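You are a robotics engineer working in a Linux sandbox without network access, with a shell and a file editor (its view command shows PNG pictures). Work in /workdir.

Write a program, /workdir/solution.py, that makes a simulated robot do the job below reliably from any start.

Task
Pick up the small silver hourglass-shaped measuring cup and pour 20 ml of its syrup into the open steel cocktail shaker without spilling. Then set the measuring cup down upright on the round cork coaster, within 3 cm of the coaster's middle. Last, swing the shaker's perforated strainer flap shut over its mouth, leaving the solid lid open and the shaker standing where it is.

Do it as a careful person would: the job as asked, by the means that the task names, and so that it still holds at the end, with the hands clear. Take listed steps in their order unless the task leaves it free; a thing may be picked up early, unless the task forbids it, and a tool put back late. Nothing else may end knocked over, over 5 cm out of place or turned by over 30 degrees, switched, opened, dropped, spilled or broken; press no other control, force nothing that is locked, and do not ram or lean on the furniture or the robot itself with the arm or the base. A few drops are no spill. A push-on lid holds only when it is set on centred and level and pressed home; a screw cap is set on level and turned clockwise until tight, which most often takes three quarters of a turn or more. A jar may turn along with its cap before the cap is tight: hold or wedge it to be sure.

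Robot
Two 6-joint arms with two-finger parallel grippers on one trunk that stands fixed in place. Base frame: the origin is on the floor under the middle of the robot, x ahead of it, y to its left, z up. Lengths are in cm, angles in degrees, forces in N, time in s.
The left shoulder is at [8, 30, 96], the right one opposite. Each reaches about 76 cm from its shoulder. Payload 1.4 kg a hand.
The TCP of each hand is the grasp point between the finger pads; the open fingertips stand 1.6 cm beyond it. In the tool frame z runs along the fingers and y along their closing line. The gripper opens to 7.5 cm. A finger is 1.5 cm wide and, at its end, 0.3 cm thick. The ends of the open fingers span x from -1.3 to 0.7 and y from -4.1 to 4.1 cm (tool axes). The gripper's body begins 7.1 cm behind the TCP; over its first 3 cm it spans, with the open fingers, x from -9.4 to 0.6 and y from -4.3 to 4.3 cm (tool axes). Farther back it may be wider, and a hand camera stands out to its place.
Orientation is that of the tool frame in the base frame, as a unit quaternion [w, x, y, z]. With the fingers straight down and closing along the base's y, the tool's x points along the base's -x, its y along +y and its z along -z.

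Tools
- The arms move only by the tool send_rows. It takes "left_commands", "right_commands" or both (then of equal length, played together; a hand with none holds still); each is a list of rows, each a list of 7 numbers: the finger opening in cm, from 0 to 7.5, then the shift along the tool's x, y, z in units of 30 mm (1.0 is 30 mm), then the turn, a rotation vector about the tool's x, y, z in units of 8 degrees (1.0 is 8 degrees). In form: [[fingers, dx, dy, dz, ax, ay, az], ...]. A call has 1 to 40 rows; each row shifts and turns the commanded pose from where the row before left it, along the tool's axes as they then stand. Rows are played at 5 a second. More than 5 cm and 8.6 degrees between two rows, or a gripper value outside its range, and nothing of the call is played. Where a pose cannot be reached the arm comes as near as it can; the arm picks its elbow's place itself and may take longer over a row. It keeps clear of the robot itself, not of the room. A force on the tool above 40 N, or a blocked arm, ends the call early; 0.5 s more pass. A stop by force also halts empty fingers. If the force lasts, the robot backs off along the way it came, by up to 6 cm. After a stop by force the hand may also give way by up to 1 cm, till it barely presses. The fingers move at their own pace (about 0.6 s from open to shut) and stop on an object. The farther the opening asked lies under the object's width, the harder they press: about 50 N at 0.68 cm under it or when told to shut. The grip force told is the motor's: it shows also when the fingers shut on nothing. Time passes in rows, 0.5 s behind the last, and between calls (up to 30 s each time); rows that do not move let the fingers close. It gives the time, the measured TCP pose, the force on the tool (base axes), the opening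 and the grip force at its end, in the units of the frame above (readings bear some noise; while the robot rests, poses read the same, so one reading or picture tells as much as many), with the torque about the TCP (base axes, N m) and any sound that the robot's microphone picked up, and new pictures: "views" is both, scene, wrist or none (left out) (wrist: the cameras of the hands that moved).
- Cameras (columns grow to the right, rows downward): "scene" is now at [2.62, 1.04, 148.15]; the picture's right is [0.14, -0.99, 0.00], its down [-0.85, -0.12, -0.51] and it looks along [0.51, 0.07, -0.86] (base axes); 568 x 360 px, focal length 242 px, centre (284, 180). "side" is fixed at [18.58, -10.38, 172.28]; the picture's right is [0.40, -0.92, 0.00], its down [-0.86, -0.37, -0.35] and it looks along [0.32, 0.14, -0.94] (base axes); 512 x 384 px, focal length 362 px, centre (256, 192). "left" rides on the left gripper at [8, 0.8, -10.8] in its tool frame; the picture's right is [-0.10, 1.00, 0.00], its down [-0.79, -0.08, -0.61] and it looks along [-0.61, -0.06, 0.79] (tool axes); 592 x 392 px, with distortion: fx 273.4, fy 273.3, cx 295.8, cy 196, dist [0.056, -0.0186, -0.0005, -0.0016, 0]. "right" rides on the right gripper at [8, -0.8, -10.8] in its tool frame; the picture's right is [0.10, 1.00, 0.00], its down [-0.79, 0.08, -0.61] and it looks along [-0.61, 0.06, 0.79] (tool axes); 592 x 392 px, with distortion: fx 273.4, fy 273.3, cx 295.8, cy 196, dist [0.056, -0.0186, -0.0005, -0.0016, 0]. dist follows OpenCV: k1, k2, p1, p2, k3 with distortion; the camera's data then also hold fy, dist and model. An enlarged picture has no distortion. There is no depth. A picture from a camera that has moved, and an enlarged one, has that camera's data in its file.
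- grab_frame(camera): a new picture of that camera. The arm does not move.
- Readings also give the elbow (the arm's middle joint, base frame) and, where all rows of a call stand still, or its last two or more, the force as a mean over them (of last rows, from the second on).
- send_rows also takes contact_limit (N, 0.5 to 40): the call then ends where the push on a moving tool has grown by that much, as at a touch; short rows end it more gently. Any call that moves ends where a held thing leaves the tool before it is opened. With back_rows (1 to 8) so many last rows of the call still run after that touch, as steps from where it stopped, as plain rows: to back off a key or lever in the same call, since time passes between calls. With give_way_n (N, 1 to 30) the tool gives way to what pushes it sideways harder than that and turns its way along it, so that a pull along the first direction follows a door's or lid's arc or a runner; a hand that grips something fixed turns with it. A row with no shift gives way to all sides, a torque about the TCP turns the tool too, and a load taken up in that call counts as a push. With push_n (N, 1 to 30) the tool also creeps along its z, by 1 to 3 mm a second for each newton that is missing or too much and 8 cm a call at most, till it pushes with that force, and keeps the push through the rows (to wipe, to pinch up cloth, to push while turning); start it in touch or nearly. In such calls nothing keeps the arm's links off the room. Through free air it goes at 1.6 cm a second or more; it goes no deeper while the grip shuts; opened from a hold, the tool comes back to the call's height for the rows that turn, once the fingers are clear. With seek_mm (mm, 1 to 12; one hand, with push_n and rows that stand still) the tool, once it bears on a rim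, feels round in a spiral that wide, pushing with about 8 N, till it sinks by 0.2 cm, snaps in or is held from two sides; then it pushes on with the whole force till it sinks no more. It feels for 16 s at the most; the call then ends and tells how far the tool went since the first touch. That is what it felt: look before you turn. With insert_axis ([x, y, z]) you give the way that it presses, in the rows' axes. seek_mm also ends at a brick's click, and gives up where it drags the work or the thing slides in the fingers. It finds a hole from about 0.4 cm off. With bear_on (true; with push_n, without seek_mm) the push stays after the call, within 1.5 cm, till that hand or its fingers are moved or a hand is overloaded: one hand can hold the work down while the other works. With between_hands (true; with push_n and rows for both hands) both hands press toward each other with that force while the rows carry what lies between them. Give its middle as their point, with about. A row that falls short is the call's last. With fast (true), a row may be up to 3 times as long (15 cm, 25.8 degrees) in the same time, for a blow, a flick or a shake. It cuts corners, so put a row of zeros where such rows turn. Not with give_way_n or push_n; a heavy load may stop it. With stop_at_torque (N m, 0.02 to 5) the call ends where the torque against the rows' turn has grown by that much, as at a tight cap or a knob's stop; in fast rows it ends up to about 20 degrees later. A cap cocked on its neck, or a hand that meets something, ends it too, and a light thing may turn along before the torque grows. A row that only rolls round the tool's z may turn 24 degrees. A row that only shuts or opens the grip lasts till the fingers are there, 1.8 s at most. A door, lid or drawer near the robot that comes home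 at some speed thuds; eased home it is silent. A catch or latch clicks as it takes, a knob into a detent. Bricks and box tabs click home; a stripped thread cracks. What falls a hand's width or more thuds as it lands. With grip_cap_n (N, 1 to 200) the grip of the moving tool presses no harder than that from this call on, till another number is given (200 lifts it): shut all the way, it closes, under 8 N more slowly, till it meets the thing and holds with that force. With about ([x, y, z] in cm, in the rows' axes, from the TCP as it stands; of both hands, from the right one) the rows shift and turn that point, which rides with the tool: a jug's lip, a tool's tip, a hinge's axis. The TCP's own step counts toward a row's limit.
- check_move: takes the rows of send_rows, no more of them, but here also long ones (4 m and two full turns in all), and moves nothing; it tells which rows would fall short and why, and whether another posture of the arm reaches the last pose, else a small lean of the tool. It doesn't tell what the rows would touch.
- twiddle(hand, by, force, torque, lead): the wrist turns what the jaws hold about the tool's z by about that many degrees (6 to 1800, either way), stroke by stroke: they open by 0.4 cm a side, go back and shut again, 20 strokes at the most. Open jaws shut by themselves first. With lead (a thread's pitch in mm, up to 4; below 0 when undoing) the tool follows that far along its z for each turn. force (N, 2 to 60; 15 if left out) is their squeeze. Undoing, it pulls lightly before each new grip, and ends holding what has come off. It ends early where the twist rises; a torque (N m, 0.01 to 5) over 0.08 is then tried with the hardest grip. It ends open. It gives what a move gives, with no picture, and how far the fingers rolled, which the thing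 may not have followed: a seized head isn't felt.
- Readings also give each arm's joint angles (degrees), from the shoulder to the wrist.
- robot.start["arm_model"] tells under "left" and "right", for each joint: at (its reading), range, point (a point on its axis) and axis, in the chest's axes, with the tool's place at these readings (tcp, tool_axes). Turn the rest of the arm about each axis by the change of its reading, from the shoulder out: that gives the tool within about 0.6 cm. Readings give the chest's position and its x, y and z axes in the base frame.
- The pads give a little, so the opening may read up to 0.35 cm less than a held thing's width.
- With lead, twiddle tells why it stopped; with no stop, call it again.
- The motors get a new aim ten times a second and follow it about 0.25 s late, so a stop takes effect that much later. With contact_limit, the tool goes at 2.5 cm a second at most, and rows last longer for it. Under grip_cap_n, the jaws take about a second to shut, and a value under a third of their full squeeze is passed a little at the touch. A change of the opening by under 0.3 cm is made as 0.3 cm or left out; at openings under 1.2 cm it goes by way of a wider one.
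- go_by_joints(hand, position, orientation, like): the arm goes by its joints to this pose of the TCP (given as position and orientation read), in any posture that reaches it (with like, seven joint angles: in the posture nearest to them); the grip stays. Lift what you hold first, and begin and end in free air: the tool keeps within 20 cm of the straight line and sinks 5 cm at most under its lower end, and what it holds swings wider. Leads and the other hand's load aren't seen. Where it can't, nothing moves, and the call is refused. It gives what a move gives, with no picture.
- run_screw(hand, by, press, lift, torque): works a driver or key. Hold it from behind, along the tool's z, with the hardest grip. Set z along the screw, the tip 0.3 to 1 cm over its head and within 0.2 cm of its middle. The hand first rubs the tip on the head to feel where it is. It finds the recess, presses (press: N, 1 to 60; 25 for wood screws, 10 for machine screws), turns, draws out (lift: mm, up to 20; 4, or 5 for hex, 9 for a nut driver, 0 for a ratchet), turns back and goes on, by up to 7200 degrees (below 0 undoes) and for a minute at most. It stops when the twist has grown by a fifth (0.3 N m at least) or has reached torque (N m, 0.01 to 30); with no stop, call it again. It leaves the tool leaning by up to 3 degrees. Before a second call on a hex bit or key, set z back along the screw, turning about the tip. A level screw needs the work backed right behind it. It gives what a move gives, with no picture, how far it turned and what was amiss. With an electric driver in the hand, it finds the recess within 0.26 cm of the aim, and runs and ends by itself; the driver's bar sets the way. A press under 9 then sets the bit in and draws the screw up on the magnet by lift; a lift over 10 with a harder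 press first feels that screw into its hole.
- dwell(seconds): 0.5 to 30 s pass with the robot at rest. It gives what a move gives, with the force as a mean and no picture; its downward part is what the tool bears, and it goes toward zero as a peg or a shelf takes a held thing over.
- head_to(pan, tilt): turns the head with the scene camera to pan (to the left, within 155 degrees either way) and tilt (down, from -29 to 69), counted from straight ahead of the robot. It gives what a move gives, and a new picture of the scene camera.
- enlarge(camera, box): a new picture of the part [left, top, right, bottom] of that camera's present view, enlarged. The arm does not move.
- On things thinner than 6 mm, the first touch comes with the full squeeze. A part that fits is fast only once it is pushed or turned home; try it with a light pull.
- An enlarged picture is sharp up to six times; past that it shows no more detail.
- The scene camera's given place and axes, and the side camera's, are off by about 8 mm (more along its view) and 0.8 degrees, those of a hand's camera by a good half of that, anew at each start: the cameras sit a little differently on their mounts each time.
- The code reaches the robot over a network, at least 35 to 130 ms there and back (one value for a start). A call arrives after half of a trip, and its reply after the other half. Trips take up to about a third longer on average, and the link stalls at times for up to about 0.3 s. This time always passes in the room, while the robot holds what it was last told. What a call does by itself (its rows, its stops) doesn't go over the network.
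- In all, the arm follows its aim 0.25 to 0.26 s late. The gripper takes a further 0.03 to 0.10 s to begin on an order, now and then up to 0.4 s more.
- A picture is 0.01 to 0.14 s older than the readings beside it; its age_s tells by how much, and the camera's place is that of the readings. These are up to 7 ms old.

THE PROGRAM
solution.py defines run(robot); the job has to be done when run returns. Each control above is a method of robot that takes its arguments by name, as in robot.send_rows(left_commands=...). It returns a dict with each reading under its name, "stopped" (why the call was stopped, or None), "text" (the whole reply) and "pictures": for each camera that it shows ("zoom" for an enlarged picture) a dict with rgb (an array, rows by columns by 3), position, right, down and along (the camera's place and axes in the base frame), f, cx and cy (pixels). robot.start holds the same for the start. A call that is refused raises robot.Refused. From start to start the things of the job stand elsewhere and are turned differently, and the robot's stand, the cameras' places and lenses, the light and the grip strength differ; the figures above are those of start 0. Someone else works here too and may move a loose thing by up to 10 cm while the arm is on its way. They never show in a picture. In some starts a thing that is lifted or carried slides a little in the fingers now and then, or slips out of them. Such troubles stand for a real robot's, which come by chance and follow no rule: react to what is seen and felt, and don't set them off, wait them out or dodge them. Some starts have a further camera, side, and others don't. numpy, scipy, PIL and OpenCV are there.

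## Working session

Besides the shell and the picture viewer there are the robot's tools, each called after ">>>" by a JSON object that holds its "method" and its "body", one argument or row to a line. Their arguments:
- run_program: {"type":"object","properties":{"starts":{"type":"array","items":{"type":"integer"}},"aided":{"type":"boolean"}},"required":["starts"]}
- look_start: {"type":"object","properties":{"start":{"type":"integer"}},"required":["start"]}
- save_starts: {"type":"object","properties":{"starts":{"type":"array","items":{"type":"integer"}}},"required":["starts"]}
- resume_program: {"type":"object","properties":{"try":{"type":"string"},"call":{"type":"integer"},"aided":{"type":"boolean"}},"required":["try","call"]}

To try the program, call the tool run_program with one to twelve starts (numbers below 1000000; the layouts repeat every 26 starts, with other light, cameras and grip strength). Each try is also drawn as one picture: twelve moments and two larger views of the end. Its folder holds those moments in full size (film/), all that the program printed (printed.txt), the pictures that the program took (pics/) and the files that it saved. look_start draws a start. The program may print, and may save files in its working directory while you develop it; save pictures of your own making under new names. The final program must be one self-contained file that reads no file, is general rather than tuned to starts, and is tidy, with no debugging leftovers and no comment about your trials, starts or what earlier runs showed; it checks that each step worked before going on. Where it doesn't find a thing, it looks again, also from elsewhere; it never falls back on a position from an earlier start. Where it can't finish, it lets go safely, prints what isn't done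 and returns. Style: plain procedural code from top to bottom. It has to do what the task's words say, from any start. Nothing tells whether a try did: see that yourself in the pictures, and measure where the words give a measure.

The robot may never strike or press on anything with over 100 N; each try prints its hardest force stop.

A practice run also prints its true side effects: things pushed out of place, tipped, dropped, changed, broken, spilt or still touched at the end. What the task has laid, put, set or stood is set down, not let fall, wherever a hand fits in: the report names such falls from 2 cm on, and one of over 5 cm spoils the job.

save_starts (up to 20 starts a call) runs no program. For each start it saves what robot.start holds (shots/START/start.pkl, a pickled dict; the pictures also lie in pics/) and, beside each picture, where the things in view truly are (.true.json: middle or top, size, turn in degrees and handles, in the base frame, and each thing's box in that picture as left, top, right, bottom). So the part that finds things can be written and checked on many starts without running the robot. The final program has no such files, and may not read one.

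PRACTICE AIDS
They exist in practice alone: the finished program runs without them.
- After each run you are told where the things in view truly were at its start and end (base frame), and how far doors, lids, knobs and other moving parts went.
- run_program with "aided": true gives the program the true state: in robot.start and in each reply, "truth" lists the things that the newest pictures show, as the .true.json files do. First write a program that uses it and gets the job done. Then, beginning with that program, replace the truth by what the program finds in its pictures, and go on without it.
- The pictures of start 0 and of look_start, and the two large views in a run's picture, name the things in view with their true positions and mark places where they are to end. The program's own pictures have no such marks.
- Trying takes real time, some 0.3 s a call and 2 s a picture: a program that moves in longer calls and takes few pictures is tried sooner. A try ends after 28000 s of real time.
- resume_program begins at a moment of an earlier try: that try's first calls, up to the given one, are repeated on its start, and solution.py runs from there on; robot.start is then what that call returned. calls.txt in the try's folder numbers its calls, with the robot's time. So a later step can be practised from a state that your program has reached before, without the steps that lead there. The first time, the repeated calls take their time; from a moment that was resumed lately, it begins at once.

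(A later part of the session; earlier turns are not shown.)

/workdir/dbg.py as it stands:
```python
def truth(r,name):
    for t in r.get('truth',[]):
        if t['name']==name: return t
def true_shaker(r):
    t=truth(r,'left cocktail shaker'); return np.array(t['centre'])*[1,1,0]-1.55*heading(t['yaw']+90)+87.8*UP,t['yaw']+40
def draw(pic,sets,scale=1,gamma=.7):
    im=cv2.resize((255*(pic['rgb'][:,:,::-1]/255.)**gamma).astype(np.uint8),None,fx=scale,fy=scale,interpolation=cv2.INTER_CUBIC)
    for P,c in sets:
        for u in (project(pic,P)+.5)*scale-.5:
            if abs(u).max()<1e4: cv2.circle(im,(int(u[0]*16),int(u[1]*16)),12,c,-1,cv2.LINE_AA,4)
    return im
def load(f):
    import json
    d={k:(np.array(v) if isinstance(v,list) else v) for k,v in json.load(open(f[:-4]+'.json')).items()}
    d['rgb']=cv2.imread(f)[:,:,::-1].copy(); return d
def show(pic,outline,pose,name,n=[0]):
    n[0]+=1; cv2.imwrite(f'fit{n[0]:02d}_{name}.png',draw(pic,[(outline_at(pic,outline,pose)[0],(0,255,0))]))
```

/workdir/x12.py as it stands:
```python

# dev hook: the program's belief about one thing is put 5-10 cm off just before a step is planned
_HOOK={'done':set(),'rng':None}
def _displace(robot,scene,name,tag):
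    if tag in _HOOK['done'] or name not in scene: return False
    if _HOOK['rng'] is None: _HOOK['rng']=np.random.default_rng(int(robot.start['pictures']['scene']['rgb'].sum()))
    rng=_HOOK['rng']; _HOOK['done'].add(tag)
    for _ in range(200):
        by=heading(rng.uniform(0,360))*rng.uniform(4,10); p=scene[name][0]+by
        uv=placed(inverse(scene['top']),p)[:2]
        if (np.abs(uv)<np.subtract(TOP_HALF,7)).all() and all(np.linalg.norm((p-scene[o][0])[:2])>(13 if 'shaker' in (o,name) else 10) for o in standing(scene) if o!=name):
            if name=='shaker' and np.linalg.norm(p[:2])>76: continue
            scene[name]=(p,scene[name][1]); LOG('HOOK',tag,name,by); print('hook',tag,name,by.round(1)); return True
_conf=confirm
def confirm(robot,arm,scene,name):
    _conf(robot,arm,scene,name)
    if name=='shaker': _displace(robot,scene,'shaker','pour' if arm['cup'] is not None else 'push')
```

>>> {"method": "run_program", "body": {
  "starts": [26,29,32,35,36,40,45,46]
}}

```text
start 26: the program ran to its end; ended at 520 s after 432 calls; force stops 0; side effects: none; picture: runs/045_start26/film.png
truly, at the start (base frame, cm): jigger middle [35.4, 2.0, 76.4], turned 130.0 degrees; left cocktail shaker middle [65.8, 10.9, 79.9], turned 162.0 degrees; coaster middle [60.0, -13.6, 72.3], turned -119.0 degrees; left cocktail shaker strainer middle [61.8, 10.6, 92.5], turned to 102.0 degrees (shut 0.0, open 104.0); shot glass middle [56.5, 21.7, 75.0], turned 45.0 degrees; glasswasher start button middle [47.4, -26.2, 64.1], slid to -0.0 (shut 0.0, open 0.2); glasswasher program dial middle [28.3, -8.4, 64.7], turned to 0.0 degrees (shut 0.0, open 240.0); left cocktail shaker lid middle [69.3, 7.5, 91.9], turned to 102.1 degrees (shut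 0.0, open 104.0)
truly, at the end (base frame, cm): jigger middle [61.0, -13.3, 77.0], turned 132.0 degrees; left cocktail shaker middle [65.8, 10.9, 79.9], turned 162.0 degrees; coaster middle [60.1, -13.6, 72.3], turned -119.0 degrees; left cocktail shaker strainer middle [66.7, 12.6, 87.5], turned to -0.0 degrees (shut 0.0, open 104.0); shot glass middle [56.5, 21.7, 75.0], turned 45.0 degrees; glasswasher start button middle [47.4, -26.2, 64.1], slid to -0.0 (shut 0.0, open 0.2); glasswasher program dial middle [28.3, -8.4, 64.7], turned to 0.0 degrees (shut 0.0, open 240.0)
truly, parts that move: left cocktail shaker strainer turns from 0 (shut) to 104 (open) degrees: 102 at the start, -0 to 104 on the way, -0 at the end; glasswasher start button slides from 0 (shut) to 2 (open) mm: -0 at the start, -0 to -0 on the way, -0 at the end; glasswasher program dial turns from 0 (shut) to 240 (open) degrees: 0 at the start, 0 to 0 on the way, 0 at the end; left cocktail shaker lid turns from 0 (shut) to 104 (open) degrees: 102.1 at the start, 102.1 to 104 on the way, 104 at the end; glasswasher door turns from 0 (shut) to 88 (open) degrees: -0 at the start, -0 to -0 on the way, -0 at the end; machine isolator switch turns from 0 (shut) to 90 (open) degrees: 90 at the start, 90 to 90 on the way, 90 at the end
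hook pour shaker [ 1.9 -3.7  0. ]
Trouble: the shaker has gone from before the hand
Trouble: the shaker has been moved
Poured 21.1 ml of 24.7 ml.
hook push shaker [-1.7 -4.4  0. ]
Trouble: the strainer doesn't show
Done.
real 1732 s

start 29: the program ran to its end; ended at 419 s after 346 calls; force stops 0; side effects: none; picture: runs/045_start29/film.png
truly, at the start (base frame, cm): jigger middle [36.1, -0.4, 76.4], turned -168.0 degrees; left cocktail shaker middle [58.5, 4.3, 79.9], turned -135.0 degrees; coaster middle [59.1, -15.3, 72.3], turned 88.0 degrees; left cocktail shaker strainer middle [56.9, 0.6, 92.5], turned to 102.0 degrees (shut 0.0, open 104.0); shot glass middle [51.9, 23.6, 75.0], turned 45.0 degrees; glasswasher start button middle [50.9, -22.6, 64.1], slid to -0.0 (shut 0.0, open 0.2); left cocktail shaker lid middle [63.1, 6.0, 91.9], turned to 102.1 degrees (shut 0.0, open 104.0); glasswasher program dial middle [31.9, -4.9, 64.7], turned to 0.0 degrees (shut 0.0, open 240.0)
truly, at the end (base frame, cm): jigger middle [59.6, -14.8, 77.0], turned -93.0 degrees; left cocktail shaker middle [58.5, 4.3, 79.9], turned -135.0 degrees; coaster middle [59.1, -15.3, 72.3], turned 88.0 degrees; left cocktail shaker strainer middle [57.4, 6.0, 87.5], turned to -0.0 degrees (shut 0.0, open 104.0); shot glass middle [51.9, 23.6, 75.0], turned 45.0 degrees; glasswasher start button middle [50.9, -22.6, 64.1], slid to -0.0 (shut 0.0, open 0.2); glasswasher program dial middle [31.9, -4.9, 64.7], turned to 0.0 degrees (shut 0.0, open 240.0); left cocktail shaker lid middle [63.2, 6.0, 91.9], turned to 102.8 degrees (shut 0.0, open 104.0)
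truly, parts that move: left cocktail shaker strainer turns from 0 (shut) to 104 (open) degrees: 102 at the start, -0 to 102.1 on the way, -0 at the end; glasswasher start button slides from 0 (shut) to 2 (open) mm: -0 at the start, -0 to -0 on the way, -0 at the end; left cocktail shaker lid turns from 0 (shut) to 104 (open) degrees: 102.1 at the start, 102.1 to 102.8 on the way, 102.8 at the end; glasswasher program dial turns from 0 (shut) to 240 (open) degrees: 0 at the start, 0 to 0 on the way, 0 at the end; glasswasher door turns from 0 (shut) to 88 (open) degrees: -0 at the start, -0 to -0 on the way, -0 at the end; glasswasher power button slides from 0 (shut) to 2 (open) mm: -0 at the start, -0 to -0 on the way, -0 at the end; machine isolator switch turns from 0 (shut) to 90 (open) degrees: 90 at the start, 90 to 90 on the way, 90 at the end
hook pour shaker [-5.1  4.8  0. ]
Trouble: the shaker has been moved
Poured 19.7 ml of 24.8 ml.
hook push shaker [ 2.9 -3.9  0. ]
Trouble: the shaker has gone from before the hand
Done.
real 1399 s

start 32: the program ran to its end; ended at 413 s after 342 calls; force stops 0; side effects: none; picture: runs/045_start32/film.png
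truly, at the start (base frame, cm): jigger middle [45.7, 26.5, 76.4], turned -86.0 degrees; left cocktail shaker middle [65.1, -9.2, 79.9], turned -102.0 degrees; coaster middle [37.0, -3.8, 72.3], turned 27.0 degrees; left cocktail shaker strainer middle [65.8, -13.2, 92.5], turned to 102.0 degrees (shut 0.0, open 104.0); glasswasher program dial middle [29.1, 19.0, 64.7], turned to 0.0 degrees (shut 0.0, open 240.0); glasswasher start button middle [30.0, -7.0, 64.1], slid to -0.0 (shut 0.0, open 0.2); shot glass middle [70.3, 14.1, 75.0], turned 0.0 degrees; bottle cooler door middle [34.9, -51.6, 49.8], turned to 0.0 degrees (shut 0.0, open 112.0)
truly, at the end (base frame, cm): jigger middle [37.3, -4.3, 77.0], turned -90.0 degrees; left cocktail shaker middle [65.2, -9.5, 79.9], turned -99.0 degrees; coaster middle [37.0, -3.8, 72.3], turned 27.0 degrees; left cocktail shaker strainer middle [63.4, -8.8, 87.5], turned to -0.0 degrees (shut 0.0, open 104.0); glasswasher program dial middle [29.1, 19.0, 64.7], turned to 0.0 degrees (shut 0.0, open 240.0); glasswasher start button middle [30.0, -7.0, 64.1], slid to -0.0 (shut 0.0, open 0.2)
truly, parts that move: left cocktail shaker strainer turns from 0 (shut) to 104 (open) degrees: 102 at the start, -0 to 104 on the way, -0 at the end; glasswasher program dial turns from 0 (shut) to 240 (open) degrees: 0 at the start, 0 to 0 on the way, 0 at the end; glasswasher start button slides from 0 (shut) to 2 (open) mm: -0 at the start, -0 to -0 on the way, -0 at the end; bottle cooler door turns from 0 (shut) to 112 (open) degrees: 0 at the start, 0 to 0 on the way, 0 at the end; glasswasher power button slides from 0 (shut) to 2 (open) mm: -0 at the start, -0 to -0 on the way, -0 at the end; glasswasher door turns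 from 0 (shut) to 88 (open) degrees: -0 at the start, -0 to -0 on the way, -0 at the end; left cocktail shaker lid turns from 0 (shut) to 104 (open) degrees: 102.1 at the start, 102.1 to 103.1 on the way, 103 at the end; machine isolator switch turns from 0 (shut) to 90 (open) degrees: 90 at the start, 90 to 90 on the way, 90 at the end
hook pour shaker [-4.5  3.1  0. ]
Trouble: the shaker has gone from before the hand
Trouble: the shaker has been moved
hook push shaker [3.8 5.3 0. ]
Trouble: the shaker has been moved
Not done or not confirmed: pouring 20 ml
real 1528 s

start 35: the program ran to its end; ended at 561 s after 464 calls; force stops 0; side effects: none; picture: runs/045_start35/film.png
truly, at the start (base frame, cm): jigger middle [42.1, -4.7, 76.4], turned -66.0 degrees; left cocktail shaker middle [62.6, 8.1, 79.9], turned 163.0 degrees; coaster middle [62.7, -11.0, 72.3], turned -109.0 degrees; left cocktail shaker strainer middle [58.6, 7.7, 92.5], turned to 102.0 degrees (shut 0.0, open 104.0); shot glass middle [57.0, 21.2, 75.0], turned 45.0 degrees; glasswasher start button middle [47.4, -26.2, 64.1], slid to -0.0 (shut 0.0, open 0.2); glasswasher program dial middle [28.3, -8.4, 64.7], turned to 0.0 degrees (shut 0.0, open 240.0); left cocktail shaker lid middle [66.2, 4.8, 91.9], turned to 102.1 degrees (shut 0.0, open 104.0)
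truly, at the end (base frame, cm): jigger middle [63.6, -10.7, 77.0], turned -71.0 degrees; left cocktail shaker middle [62.6, 8.1, 79.9], turned 163.0 degrees; coaster middle [62.7, -11.0, 72.3], turned -109.0 degrees; left cocktail shaker strainer middle [63.6, 9.8, 87.5], turned to -0.0 degrees (shut 0.0, open 104.0); shot glass middle [57.0, 21.2, 75.0], turned 45.0 degrees; glasswasher start button middle [47.4, -26.2, 64.1], slid to -0.0 (shut 0.0, open 0.2); glasswasher program dial middle [28.3, -8.4, 64.7], turned to 0.0 degrees (shut 0.0, open 240.0)
truly, parts that move: left cocktail shaker strainer turns from 0 (shut) to 104 (open) degrees: 102 at the start, -0 to 102.3 on the way, -0 at the end; glasswasher start button slides from 0 (shut) to 2 (open) mm: -0 at the start, -0 to -0 on the way, -0 at the end; glasswasher program dial turns from 0 (shut) to 240 (open) degrees: 0 at the start, 0 to 0 on the way, 0 at the end; left cocktail shaker lid turns from 0 (shut) to 104 (open) degrees: 102.1 at the start, 102.1 to 103.8 on the way, 103.8 at the end; glasswasher door turns from 0 (shut) to 88 (open) degrees: -0 at the start, -0 to -0 on the way, -0 at the end; machine isolator switch turns from 0 (shut) to 90 (open) degrees: 90 at the start, 90 to 90 on the way, 90 at the end
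hook pour shaker [7.4 2.  0. ]
Trouble: the shaker has been moved
Poured 20.4 ml of 25.5 ml.
hook push shaker [ 7.1 -1.7  0. ]
Trouble: the shaker has gone from before the hand
Done.
real 1863 s

start 36: the program ran to its end; ended at 515 s after 424 calls; force stops 0; side effects: none; picture: runs/045_start36/film.png
truly, at the start (base frame, cm): jigger middle [42.1, 11.1, 76.4], turned -106.0 degrees; left cocktail shaker middle [61.3, 15.3, 79.9], turned -160.0 degrees; coaster middle [36.3, -4.2, 72.3], turned -96.0 degrees; left cocktail shaker strainer middle [58.3, 12.6, 92.5], turned to 102.0 degrees (shut 0.0, open 104.0); shot glass middle [50.3, 27.9, 75.0], turned 45.0 degrees; glasswasher start button middle [47.4, -26.2, 64.1], slid to -0.0 (shut 0.0, open 0.2); left cocktail shaker lid middle [66.2, 14.7, 91.9], turned to 102.1 degrees (shut 0.0, open 104.0); glasswasher program dial middle [28.3, -8.4, 64.7], turned to 0.0 degrees (shut 0.0, open 240.0)
truly, at the end (base frame, cm): jigger middle [36.7, -3.7, 77.0], turned -119.0 degrees; left cocktail shaker middle [61.3, 15.3, 79.9], turned -161.0 degrees; coaster middle [36.4, -4.2, 72.3], turned -97.0 degrees; left cocktail shaker strainer middle [61.1, 17.3, 87.5], turned to -0.0 degrees (shut 0.0, open 104.0); shot glass middle [50.3, 27.9, 75.0], turned 45.0 degrees; glasswasher start button middle [47.4, -26.2, 64.1], slid to -0.0 (shut 0.0, open 0.2); glasswasher program dial middle [28.3, -8.4, 64.7], turned to 0.0 degrees (shut 0.0, open 240.0); left cocktail shaker lid middle [66.3, 14.7, 91.8], turned to 104.0 degrees (shut 0.0, open 104.0)
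truly, parts that move: left cocktail shaker strainer turns from 0 (shut) to 104 (open) degrees: 102 at the start, -0 to 102.8 on the way, -0 at the end; glasswasher start button slides from 0 (shut) to 2 (open) mm: -0 at the start, -0 to -0 on the way, -0 at the end; left cocktail shaker lid turns from 0 (shut) to 104 (open) degrees: 102.1 at the start, 102.1 to 104 on the way, 104 at the end; glasswasher program dial turns from 0 (shut) to 240 (open) degrees: 0 at the start, 0 to 0 on the way, 0 at the end; glasswasher door turns from 0 (shut) to 88 (open) degrees: -0 at the start, -0 to -0 on the way, -0 at the end; machine isolator switch turns from 0 (shut) to 90 (open) degrees: 90 at the start, 90 to 90 on the way, 90 at the end
hook pour shaker [ 3.6 -3.4  0. ]
Trouble: the shaker has been moved
Poured 20.5 ml of 25.0 ml.
hook push shaker [5.4 3.3 0. ]
Trouble: the shaker has gone from before the hand
Done.
real 1841 s

start 40: the program ran to its end; ended at 489 s after 427 calls; force stops 0; side effects: shaker left was pushed out of place; picture: runs/045_start40/film.png
truly, at the start (base frame, cm): jigger middle [39.2, 1.6, 76.4], turned 177.0 degrees; left cocktail shaker middle [64.5, 8.3, 79.9], turned -108.0 degrees; coaster middle [55.1, 0.1, 72.3], turned 142.0 degrees; left cocktail shaker strainer middle [64.8, 4.3, 92.5], turned to 102.0 degrees (shut 0.0, open 104.0); shot glass middle [58.1, 29.8, 75.0], turned 45.0 degrees; glasswasher start button middle [47.4, -26.2, 64.1], slid to -0.0 (shut 0.0, open 0.2); left cocktail shaker lid middle [67.8, 11.9, 91.9], turned to 102.1 degrees (shut 0.0, open 104.0); glasswasher program dial middle [28.3, -8.4, 64.7], turned to 0.0 degrees (shut 0.0, open 240.0)
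truly, at the end (base frame, cm): jigger middle [56.2, 0.6, 77.0], turned 165.0 degrees; left cocktail shaker middle [66.0, 5.0, 79.9], turned -43.0 degrees; coaster middle [55.1, 0.1, 72.3], turned 142.0 degrees; left cocktail shaker strainer middle [64.4, 3.9, 87.5], turned to -0.0 degrees (shut 0.0, open 104.0); shot glass middle [58.1, 29.8, 75.0], turned 45.0 degrees; glasswasher start button middle [47.4, -26.2, 64.1], slid to -0.0 (shut 0.0, open 0.2); glasswasher program dial middle [28.3, -8.4, 64.7], turned to 0.0 degrees (shut 0.0, open 240.0); left cocktail shaker lid middle [64.2, 9.7, 91.8], turned to 103.5 degrees (shut 0.0, open 104.0)
truly, parts that move: left cocktail shaker strainer turns from 0 (shut) to 104 (open) degrees: 102 at the start, -0 to 104 on the way, -0 at the end; glasswasher start button slides from 0 (shut) to 2 (open) mm: -0 at the start, -0 to -0 on the way, -0 at the end; left cocktail shaker lid turns from 0 (shut) to 104 (open) degrees: 102.1 at the start, 102.1 to 103.5 on the way, 103.5 at the end; glasswasher program dial turns from 0 (shut) to 240 (open) degrees: 0 at the start, 0 to 0 on the way, 0 at the end; glasswasher door turns from 0 (shut) to 88 (open) degrees: -0 at the start, -0 to -0 on the way, -0 at the end; machine isolator switch turns from 0 (shut) to 90 (open) degrees: 90 at the start, 90 to 90 on the way, 90 at the end
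hook pour shaker [ 4.8 -4.6  0. ]
Trouble: the shaker has gone from before the hand
Trouble: the shaker has been moved
Poured 19.9 ml of 25.0 ml.
hook push shaker [-0.9  9.1  0. ]
Trouble: the shaker has been moved
Done.
real 1873 s

start 45: the program ran to its end; ended at 254 s after 520 calls; force stops 0; side effects: shaker left tipped; shaker left was pushed out of place; shaker left lid was changed; picture: runs/045_start45/film.png
truly, at the start (base frame, cm): jigger middle [38.1, 12.4, 76.4], turned -77.0 degrees; left cocktail shaker middle [55.5, 14.3, 79.9], turned 65.0 degrees; coaster middle [58.5, -16.2, 72.3], turned 152.0 degrees; left cocktail shaker strainer middle [55.7, 18.3, 92.5], turned to 102.0 degrees (shut 0.0, open 104.0); left cocktail shaker lid middle [51.7, 11.1, 91.9], turned to 102.1 degrees (shut 0.0, open 104.0); shot glass middle [60.4, 24.9, 75.0], turned 45.0 degrees; glasswasher start button middle [50.9, -22.6, 64.1], slid to -0.0 (shut 0.0, open 0.2); glasswasher program dial middle [31.9, -4.9, 64.7], turned to 0.0 degrees (shut 0.0, open 240.0)
truly, at the end (base frame, cm): jigger middle [44.3, -6.3, 76.4], turned 22.0 degrees; left cocktail shaker middle [52.9, 1.6, 75.1], turned 158.0 degrees; coaster middle [58.5, -16.2, 72.3], turned 152.0 degrees; left cocktail shaker strainer middle [49.0, -9.7, 76.6], turned to 62.3 degrees (shut 0.0, open 104.0); shot glass middle [60.4, 24.9, 75.0], turned 45.0 degrees; glasswasher start button middle [50.9, -22.6, 64.1], slid to -0.0 (shut 0.0, open 0.2); left cocktail shaker lid middle [51.5, -7.0, 75.6], turned to -0.0 degrees (shut 0.0, open 104.0); glasswasher program dial middle [31.9, -4.9, 64.7], turned to 0.0 degrees (shut 0.0, open 240.0)
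truly, parts that move: left cocktail shaker strainer turns from 0 (shut) to 104 (open) degrees: 102 at the start, 56.8 to 102 on the way, 62.3 at the end; left cocktail shaker lid turns from 0 (shut) to 104 (open) degrees: 102.1 at the start, -0 to 102.1 on the way, -0 at the end; glasswasher start button slides from 0 (shut) to 2 (open) mm: -0 at the start, -0 to -0 on the way, -0 at the end; glasswasher program dial turns from 0 (shut) to 240 (open) degrees: 0 at the start, 0 to 0 on the way, 0 at the end; glasswasher door turns from 0 (shut) to 88 (open) degrees: -0 at the start, -0 to -0 on the way, -0 at the end; machine isolator switch turns from 0 (shut) to 90 (open) degrees: 90 at the start, 90 to 90 on the way, 90 at the end
hook pour shaker [ 3.8 -8.4  0. ]
Trouble: the shaker has been moved
Trouble: can't find the shaker
Trouble: can't find the shaker
Trouble: can't find the shaker
Trouble: can't find the shaker
Trouble: can't find the shaker
Trouble: can't find the shaker
Trouble: can't find the shaker
Trouble: can't find the shaker
Trouble: can't find the shaker
Trouble: can't find the shaker
Trouble: can't find the shaker
Trouble: can't find the shaker
Trouble: can't find the shaker
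Trouble: can't find the shaker
Trouble: can't find the shaker
Trouble: can't find the shaker
Trouble: can't find the shaker
Trouble: can't find the shaker
Trouble: can't find the shaker
Trouble: can't find the shaker
Trouble: can't find the shaker
Not done or not confirmed: pouring 20 ml, setting the cup on the coaster, shutting the strainer, seeing that the cup is still on the coaster
real 1588 s

start 46: the program ran to its end; ended at 361 s after 300 calls; force stops 0; side effects: none; picture: runs/045_start46/film.png
truly, at the start (base frame, cm): jigger middle [42.3, 15.4, 76.4], turned 109.0 degrees; left cocktail shaker middle [70.8, 8.7, 79.9], turned 137.0 degrees; coaster middle [50.7, -4.5, 72.3], turned 136.0 degrees; left cocktail shaker strainer middle [67.1, 10.1, 92.5], turned to 102.0 degrees (shut 0.0, open 104.0); glasswasher start button middle [47.4, -26.2, 64.1], slid to -0.0 (shut 0.0, open 0.2); shot glass middle [58.9, 19.3, 75.0], turned 45.0 degrees; glasswasher program dial middle [28.3, -8.4, 64.7], turned to 0.0 degrees (shut 0.0, open 240.0); left cocktail shaker lid middle [72.6, 4.1, 91.9], turned to 102.1 degrees (shut 0.0, open 104.0)
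truly, at the end (base frame, cm): jigger middle [51.4, -5.2, 77.0], turned 111.0 degrees; left cocktail shaker middle [70.8, 8.7, 79.9], turned 137.0 degrees; coaster middle [50.7, -4.5, 72.3], turned 136.0 degrees; left cocktail shaker strainer middle [72.4, 9.8, 87.5], turned to -0.0 degrees (shut 0.0, open 104.0); glasswasher start button middle [47.4, -26.2, 64.1], slid to -0.0 (shut 0.0, open 0.2); shot glass middle [58.9, 19.3, 75.0], turned 45.0 degrees; glasswasher program dial middle [28.3, -8.4, 64.7], turned to 0.0 degrees (shut 0.0, open 240.0)
truly, parts that move: left cocktail shaker strainer turns from 0 (shut) to 104 (open) degrees: 102 at the start, -0 to 102.1 on the way, -0 at the end; glasswasher start button slides from 0 (shut) to 2 (open) mm: -0 at the start, -0 to -0 on the way, -0 at the end; glasswasher program dial turns from 0 (shut) to 240 (open) degrees: 0 at the start, 0 to 0 on the way, 0 at the end; left cocktail shaker lid turns from 0 (shut) to 104 (open) degrees: 102.1 at the start, 102.1 to 103 on the way, 103 at the end; glasswasher door turns from 0 (shut) to 88 (open) degrees: -0 at the start, -0 to -0 on the way, -0 at the end; machine isolator switch turns from 0 (shut) to 90 (open) degrees: 90 at the start, 90 to 90 on the way, 90 at the end
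hook pour shaker [0.8 4.2 0. ]
Trouble: the shaker has been moved
Poured 20.6 ml of 25.0 ml.
hook push shaker [-4.6 -5.7  0. ]
Trouble: the shaker has gone from before the hand
Done.
real 1362 s
```

```bash
cd /workdir; export OMP_NUM_THREADS=1; grep -v ' rows ' runs/045_start32/log.txt | grep  'level\|content\|TROUBLE\|tilt\|pour\|HOOK\|edge\|sight shaker' | cut -c1-200; echo;  grep -v ' rows ' runs/045_start26/log.txt | grep -A14 'HOOK push' | cut -c1-160
```

```text
7 level 7.89 0.70 0.69 lean [0.12 0.14] #3
7 level 7.84 0.66 0.69 lean [0.58 0.41] #4
7 level 7.85 0.68 0.76 lean [1.15 0.53] #5
7 content 25.04 {}
48 sight shaker [-0.76 -0.82  0.29] 0.67 lean [-0.39  0.43] #11
48 HOOK pour shaker [-4.52  3.14  0.  ]
48 pour 0.74 [-44.68  70.     0.    13.    12.    11.    10.    10.    11.    12.  ]
58 sight shaker [ 3.05 -1.19  0.41] 0.21 lean [-0.58  0.25] #14
58 TROUBLE the shaker has gone from before the hand
64 edge 4.15 [49.61 27.14 72.27] -70
75 TROUBLE the shaker has been moved
75 edge 4.35 [56.61 27.14 72.27] -70
110 level 7.83 1.51 0.68 lean [ 0.11 -0.23] #17
110 level 7.84 1.45 0.65 lean [ 0.15 -0.34] #18
110 level 7.83 1.42 0.66 lean [ 0.17 -0.42] #19
110 content 24.83 {'full': np.float64(25.042293308033404)}
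145 sight shaker [ 0.28 -0.39  0.16] 0.66 lean [-0.73  0.26] #25
145 pour 0.54 [-14.26  70.     1.    15.    14.    13.    12.    11.    11.    10.  ]
156 sight shaker [ 0.12  0.46 -0.03] 0.66 lean [0.14 0.05] #28
159 tilt 18.00 17.43
163 sight shaker [-0.34  0.01  0.15] 0.68 lean [0.88 0.81] #30
169 tilt 40 40.31
173 sight shaker [0.25 0.03 0.07] 0.66 lean [0.23 0.55] #32
179 tilt 62.18 62.46
182 sight shaker [-0.05  0.08 -0.05] 0.66 lean [0.3  0.81] #34
185 tilt 68.68 68.61
192 tilt 70.18 70.24
197 edge 4.56 [60.64 27.99 72.37] -70
229 level 8.98 0.00 0.67 lean [ 0.03 -0.12] #37
229 level 9.00 0.00 0.68 lean [ 0.13 -0.33] #38
229 level 9.00 -0.00 0.69 lean [ 0.12 -0.38] #39
229 content None {'full': np.float64(25.042293308033404), 'aim': np.float64(5.042293308033404)}
320 sight shaker [0.22 1.01 0.27] 0.64 lean [-0.89 -2.49] #55
320 HOOK push shaker [3.78 5.26 0.  ]
330 TROUBLE the shaker has been moved
346 sight shaker [-1.06  0.94  0.34] 0.57 lean [-0.88 -2.04] #57
357 sight shaker [ 0.15 -0.33 -0.18] 0.45 lean [-1.25  0.22] #58

402 HOOK push shaker [-1.66 -4.36  0.  ]
402 push left 0.09 0.00 [1. 1. 1. 1. 1. 1. 1. 1. 1. 1. 1. 1. 1.] ['2650', '2650', '2650', '2650', '2650', '2650', '2650', '2650', '2650', '2650', '2650']
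402 route 1.00 3 [52.07  3.44 94.72] z[ 0.34 -0.6  -0.72]
417 survey shaker [66.44 12.7  87.36] 0.19
417 survey shaker [57.68 17.59 87.36] 0.14
417 sight shaker [-2.82 -0.96  0.36] -0.07 lean [ 0.88 -1.61] #67
447 pressed [-0.17 -0.25 -0.55 -0.88 -0.91 -0.92 -0.93]
451 route 0.96 3 [30. 35. 96.] z[ 0.44 -0.37 -0.82]
456 opening 91.00 0.06 lean [ 0.52 -1.25] #68
456 TROUBLE the strainer doesn't show
456 survey shaker [67.95 12.45 87.8 ] 0.38
456 survey shaker [77.99  7.18 87.8 ] 0.22
456 survey coaster [ 60.29 -13.81  72.6 ] 0.88
456 survey cup [ 61.4  -13.43  72.6 ] 0.75
456 survey glass [57.07 21.92 72.  ] 0.75
```

```bash
cd /workdir; export OMP_NUM_THREADS=1; python3 - <<'EOF'
import gzip,pickle,cv2,numpy as np
ims=[]
for n in (3,17,37):
    pic=pickle.load(gzip.open('runs/045_start32/level%02d.pkl.gz'%n))[0]
    im=(255*(pic['rgb'][:,:,::-1]/255.)**.7).astype(np.uint8); h,w=im.shape[:2]
    ims.append(cv2.resize(im[30:h-30,w//2-110:w//2+110],None,fx=2,fy=2,interpolation=cv2.INTER_CUBIC))
cv2.imwrite('v/a.png',np.hstack(ims))
EOF
awk '/HOOK push/{f=1} f' runs/045_start26/log.txt | grep -v ' rows ' | tail -n +14 | cut -c1-140
```

```text
456 survey cup [ 61.4  -13.43  72.6 ] 0.75
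456 survey glass [57.07 21.92 72.  ] 0.75
456 survey shaker [67.94 12.45 87.8 ] 0.39
456 survey shaker [91.23 10.28 87.8 ] 0.24
456 survey shaker [87.92  9.29 87.8 ] 0.25
456 survey shaker [82.55 14.55 87.8 ] 0.14
456 survey shaker [ 51.93 -17.22  87.8 ] 0.36
456 survey shaker [65.55 12.31 87.8 ] 0.35
456 survey shaker [ 56.21 -28.15  87.8 ] 0.30
456 survey shaker [ 52.05 -17.5   87.8 ] 0.38
456 survey shaker [67.77 14.14 87.8 ] 0.62
456 opening 70.00 0.23 lean [-0.03 -0.32] #69
456 route 0.50 3 [48.59 18.92 85.88] z[ 0.63 -0.29 -0.72]
474 survey shaker [67.8  12.45 87.8 ] 0.39
474 survey shaker [82.11  7.36 87.8 ] 0.28
474 survey coaster [ 60.29 -13.81  72.6 ] 0.88
474 survey cup [ 61.4  -13.43  72.6 ] 0.76
474 survey glass [65.44 13.14 72.  ] 0.22
474 survey glass [44.52 25.03 72.  ] 0.22
474 sight shaker [-1.3  -2.08 -0.77] 0.46 lean [ 1.25 -1.77] #70
474 push left 0.07 0.00 [1. 1. 1. 1. 1. 1. 1. 1. 1. 1.] ['5600', '5600', '5600', '5600', '5600', '5600', '5600', '5600']
474 route 1.00 3 [56.22  8.07 96.15] z[ 0.62 -0.31 -0.72]
483 survey shaker [80.72  5.3  87.03] 0.26
483 survey shaker [65.76 10.36 87.03] 0.39
483 sight shaker [0.11 0.48 0.3 ] 0.57 lean [ 0.72 -1.45] #71
509 pressed [ 0.13  0.22 -0.12 -0.43 -0.64 -0.73 -0.85 -0.91]
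513 route 0.50 3 [30. 35. 96.] z[ 0.44 -0.37 -0.82]
519 opening 0.00 0.30 lean [ 0.58 -1.93] #72
519 survey coaster [ 59.11 -15.41  72.13] 0.87
519 survey cup [ 60.41 -14.99  72.13] 0.63
```

View /workdir/v/a.png

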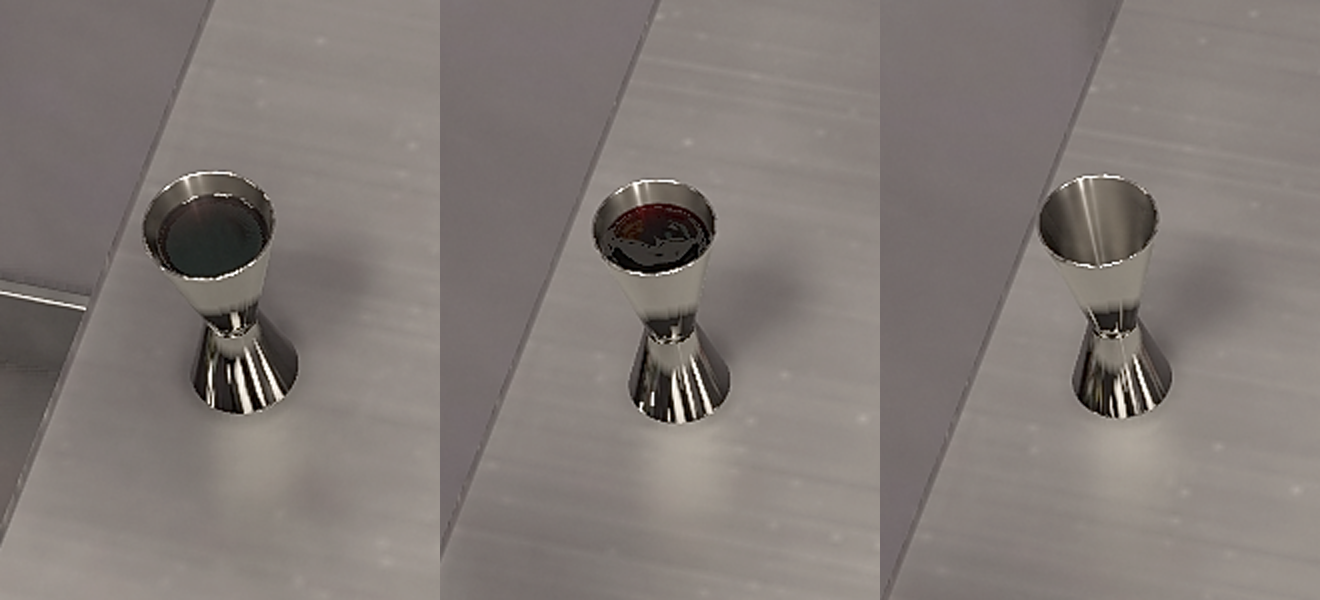

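```bash
cd /workdir && ls && wc -l parts/*.py && cat final.sh build.sh
```

```text
__pycache__
build.sh
cal_ref.txt
dbg.py
dev.py
e.py
e10.py
e11.py
e12.py
e13.py
e14.py
e15.py
e16.py
e17.py
e9.py
ecommon.py
ed.py
em.pkl
exp_common.py
final.sh
fs.txt
layouts.py
lev.pkl
lib0.py
log.py
lv.py
mk.sh
mont.py
o1.txt
o2.txt
o3.txt
o4.txt
parts
parts_v1
parts_v2
parts_v3
parts_v4
parts_v5
parts_v6
parts_v7
parts_v8
pics
plan_test.py
pt2.py
q1.pkl
q2.pkl
runs
scenes.pkl
shaker.json
shfit.py
shots
sights.pkl
sm.py
solution.py
solution_030.py
solution_033.py
solution_037.py
solution_038.py
solution_039.py
solution_040.py
start0
summ.py
t1.py
t10.py
t11.py
t12.py
t13.py
t14.py
t15.py
t16.py
t17.py
t18.py
t19.py
t2.py
t20.py
t21.py
t22.py
t23.py
t24.py
t25.py
t26.py
t27.py
t28.py
t29.py
t3.py
t30-r.py
t30.py
t31.py
t32.py
t33.py
t34.py
t35.py
t36.py
t37.py
t38.py
t39.py
t4.py
t40.py
t41.py
t42.py
t43.py
t44.py
t45.py
t46.py
t47.py
t48.py
t49.py
t5.py
t50.py
t51.py
t52.py
t53.py
t54.py
t55.py
t56.py
t57.py
t58.py
t59.py
t6.py
t60.py
t61.py
t62.py
t63.py
t64.py
t65.py
t66.py
t67.py
t68.py
t69.py
t7.py
t70.py
t71.py
t72.py
t73.py
t74.py
t75.py
t76.py
t77.py
t78.py
t79.py
t8.py
t80.py
t81.py
t82.py
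t83.py
t84.py
t85.py
t86.py
t87.py
t88.py
t89.py
t90.py
t91.py
t92.py
t93.py
t94.py
t95.py
t96.py
t97.py
t98.py
t99.py
tab.py
unused.py
v
vis.py
x1.py
x10.py
x11.py
x12.py
x2.py
x3.py
x4.py
x5.py
x6.py
x7.py
x8.py
x9.py
xg.py
   92 parts/00_head.py
   83 parts/10_geometry.py
  324 parts/20_vision.py
  125 parts/30_arm.py
  135 parts/40_model.py
  286 parts/50_survey.py
  271 parts/60_plan.py
  418 parts/70_job.py
 1734 total
#!/bin/bash
# clean build: parts without logging
cd /workdir; cat parts/*.py | grep -v '^ *LOG(' | grep -v '^ *global DBG' > solution.py; python3 -m py_compile solution.py; grep -n "LOG\|DBG" solution.py; wc -l solution.py
#!/bin/bash
# dev build: parts + (optional experiment files) + logging
cd /workdir; cat parts/*.py dbg.py "$@" log.py > solution.py; python3 -m py_compile solution.py && python3 -m pyflakes solution.py 2>/dev/null
```

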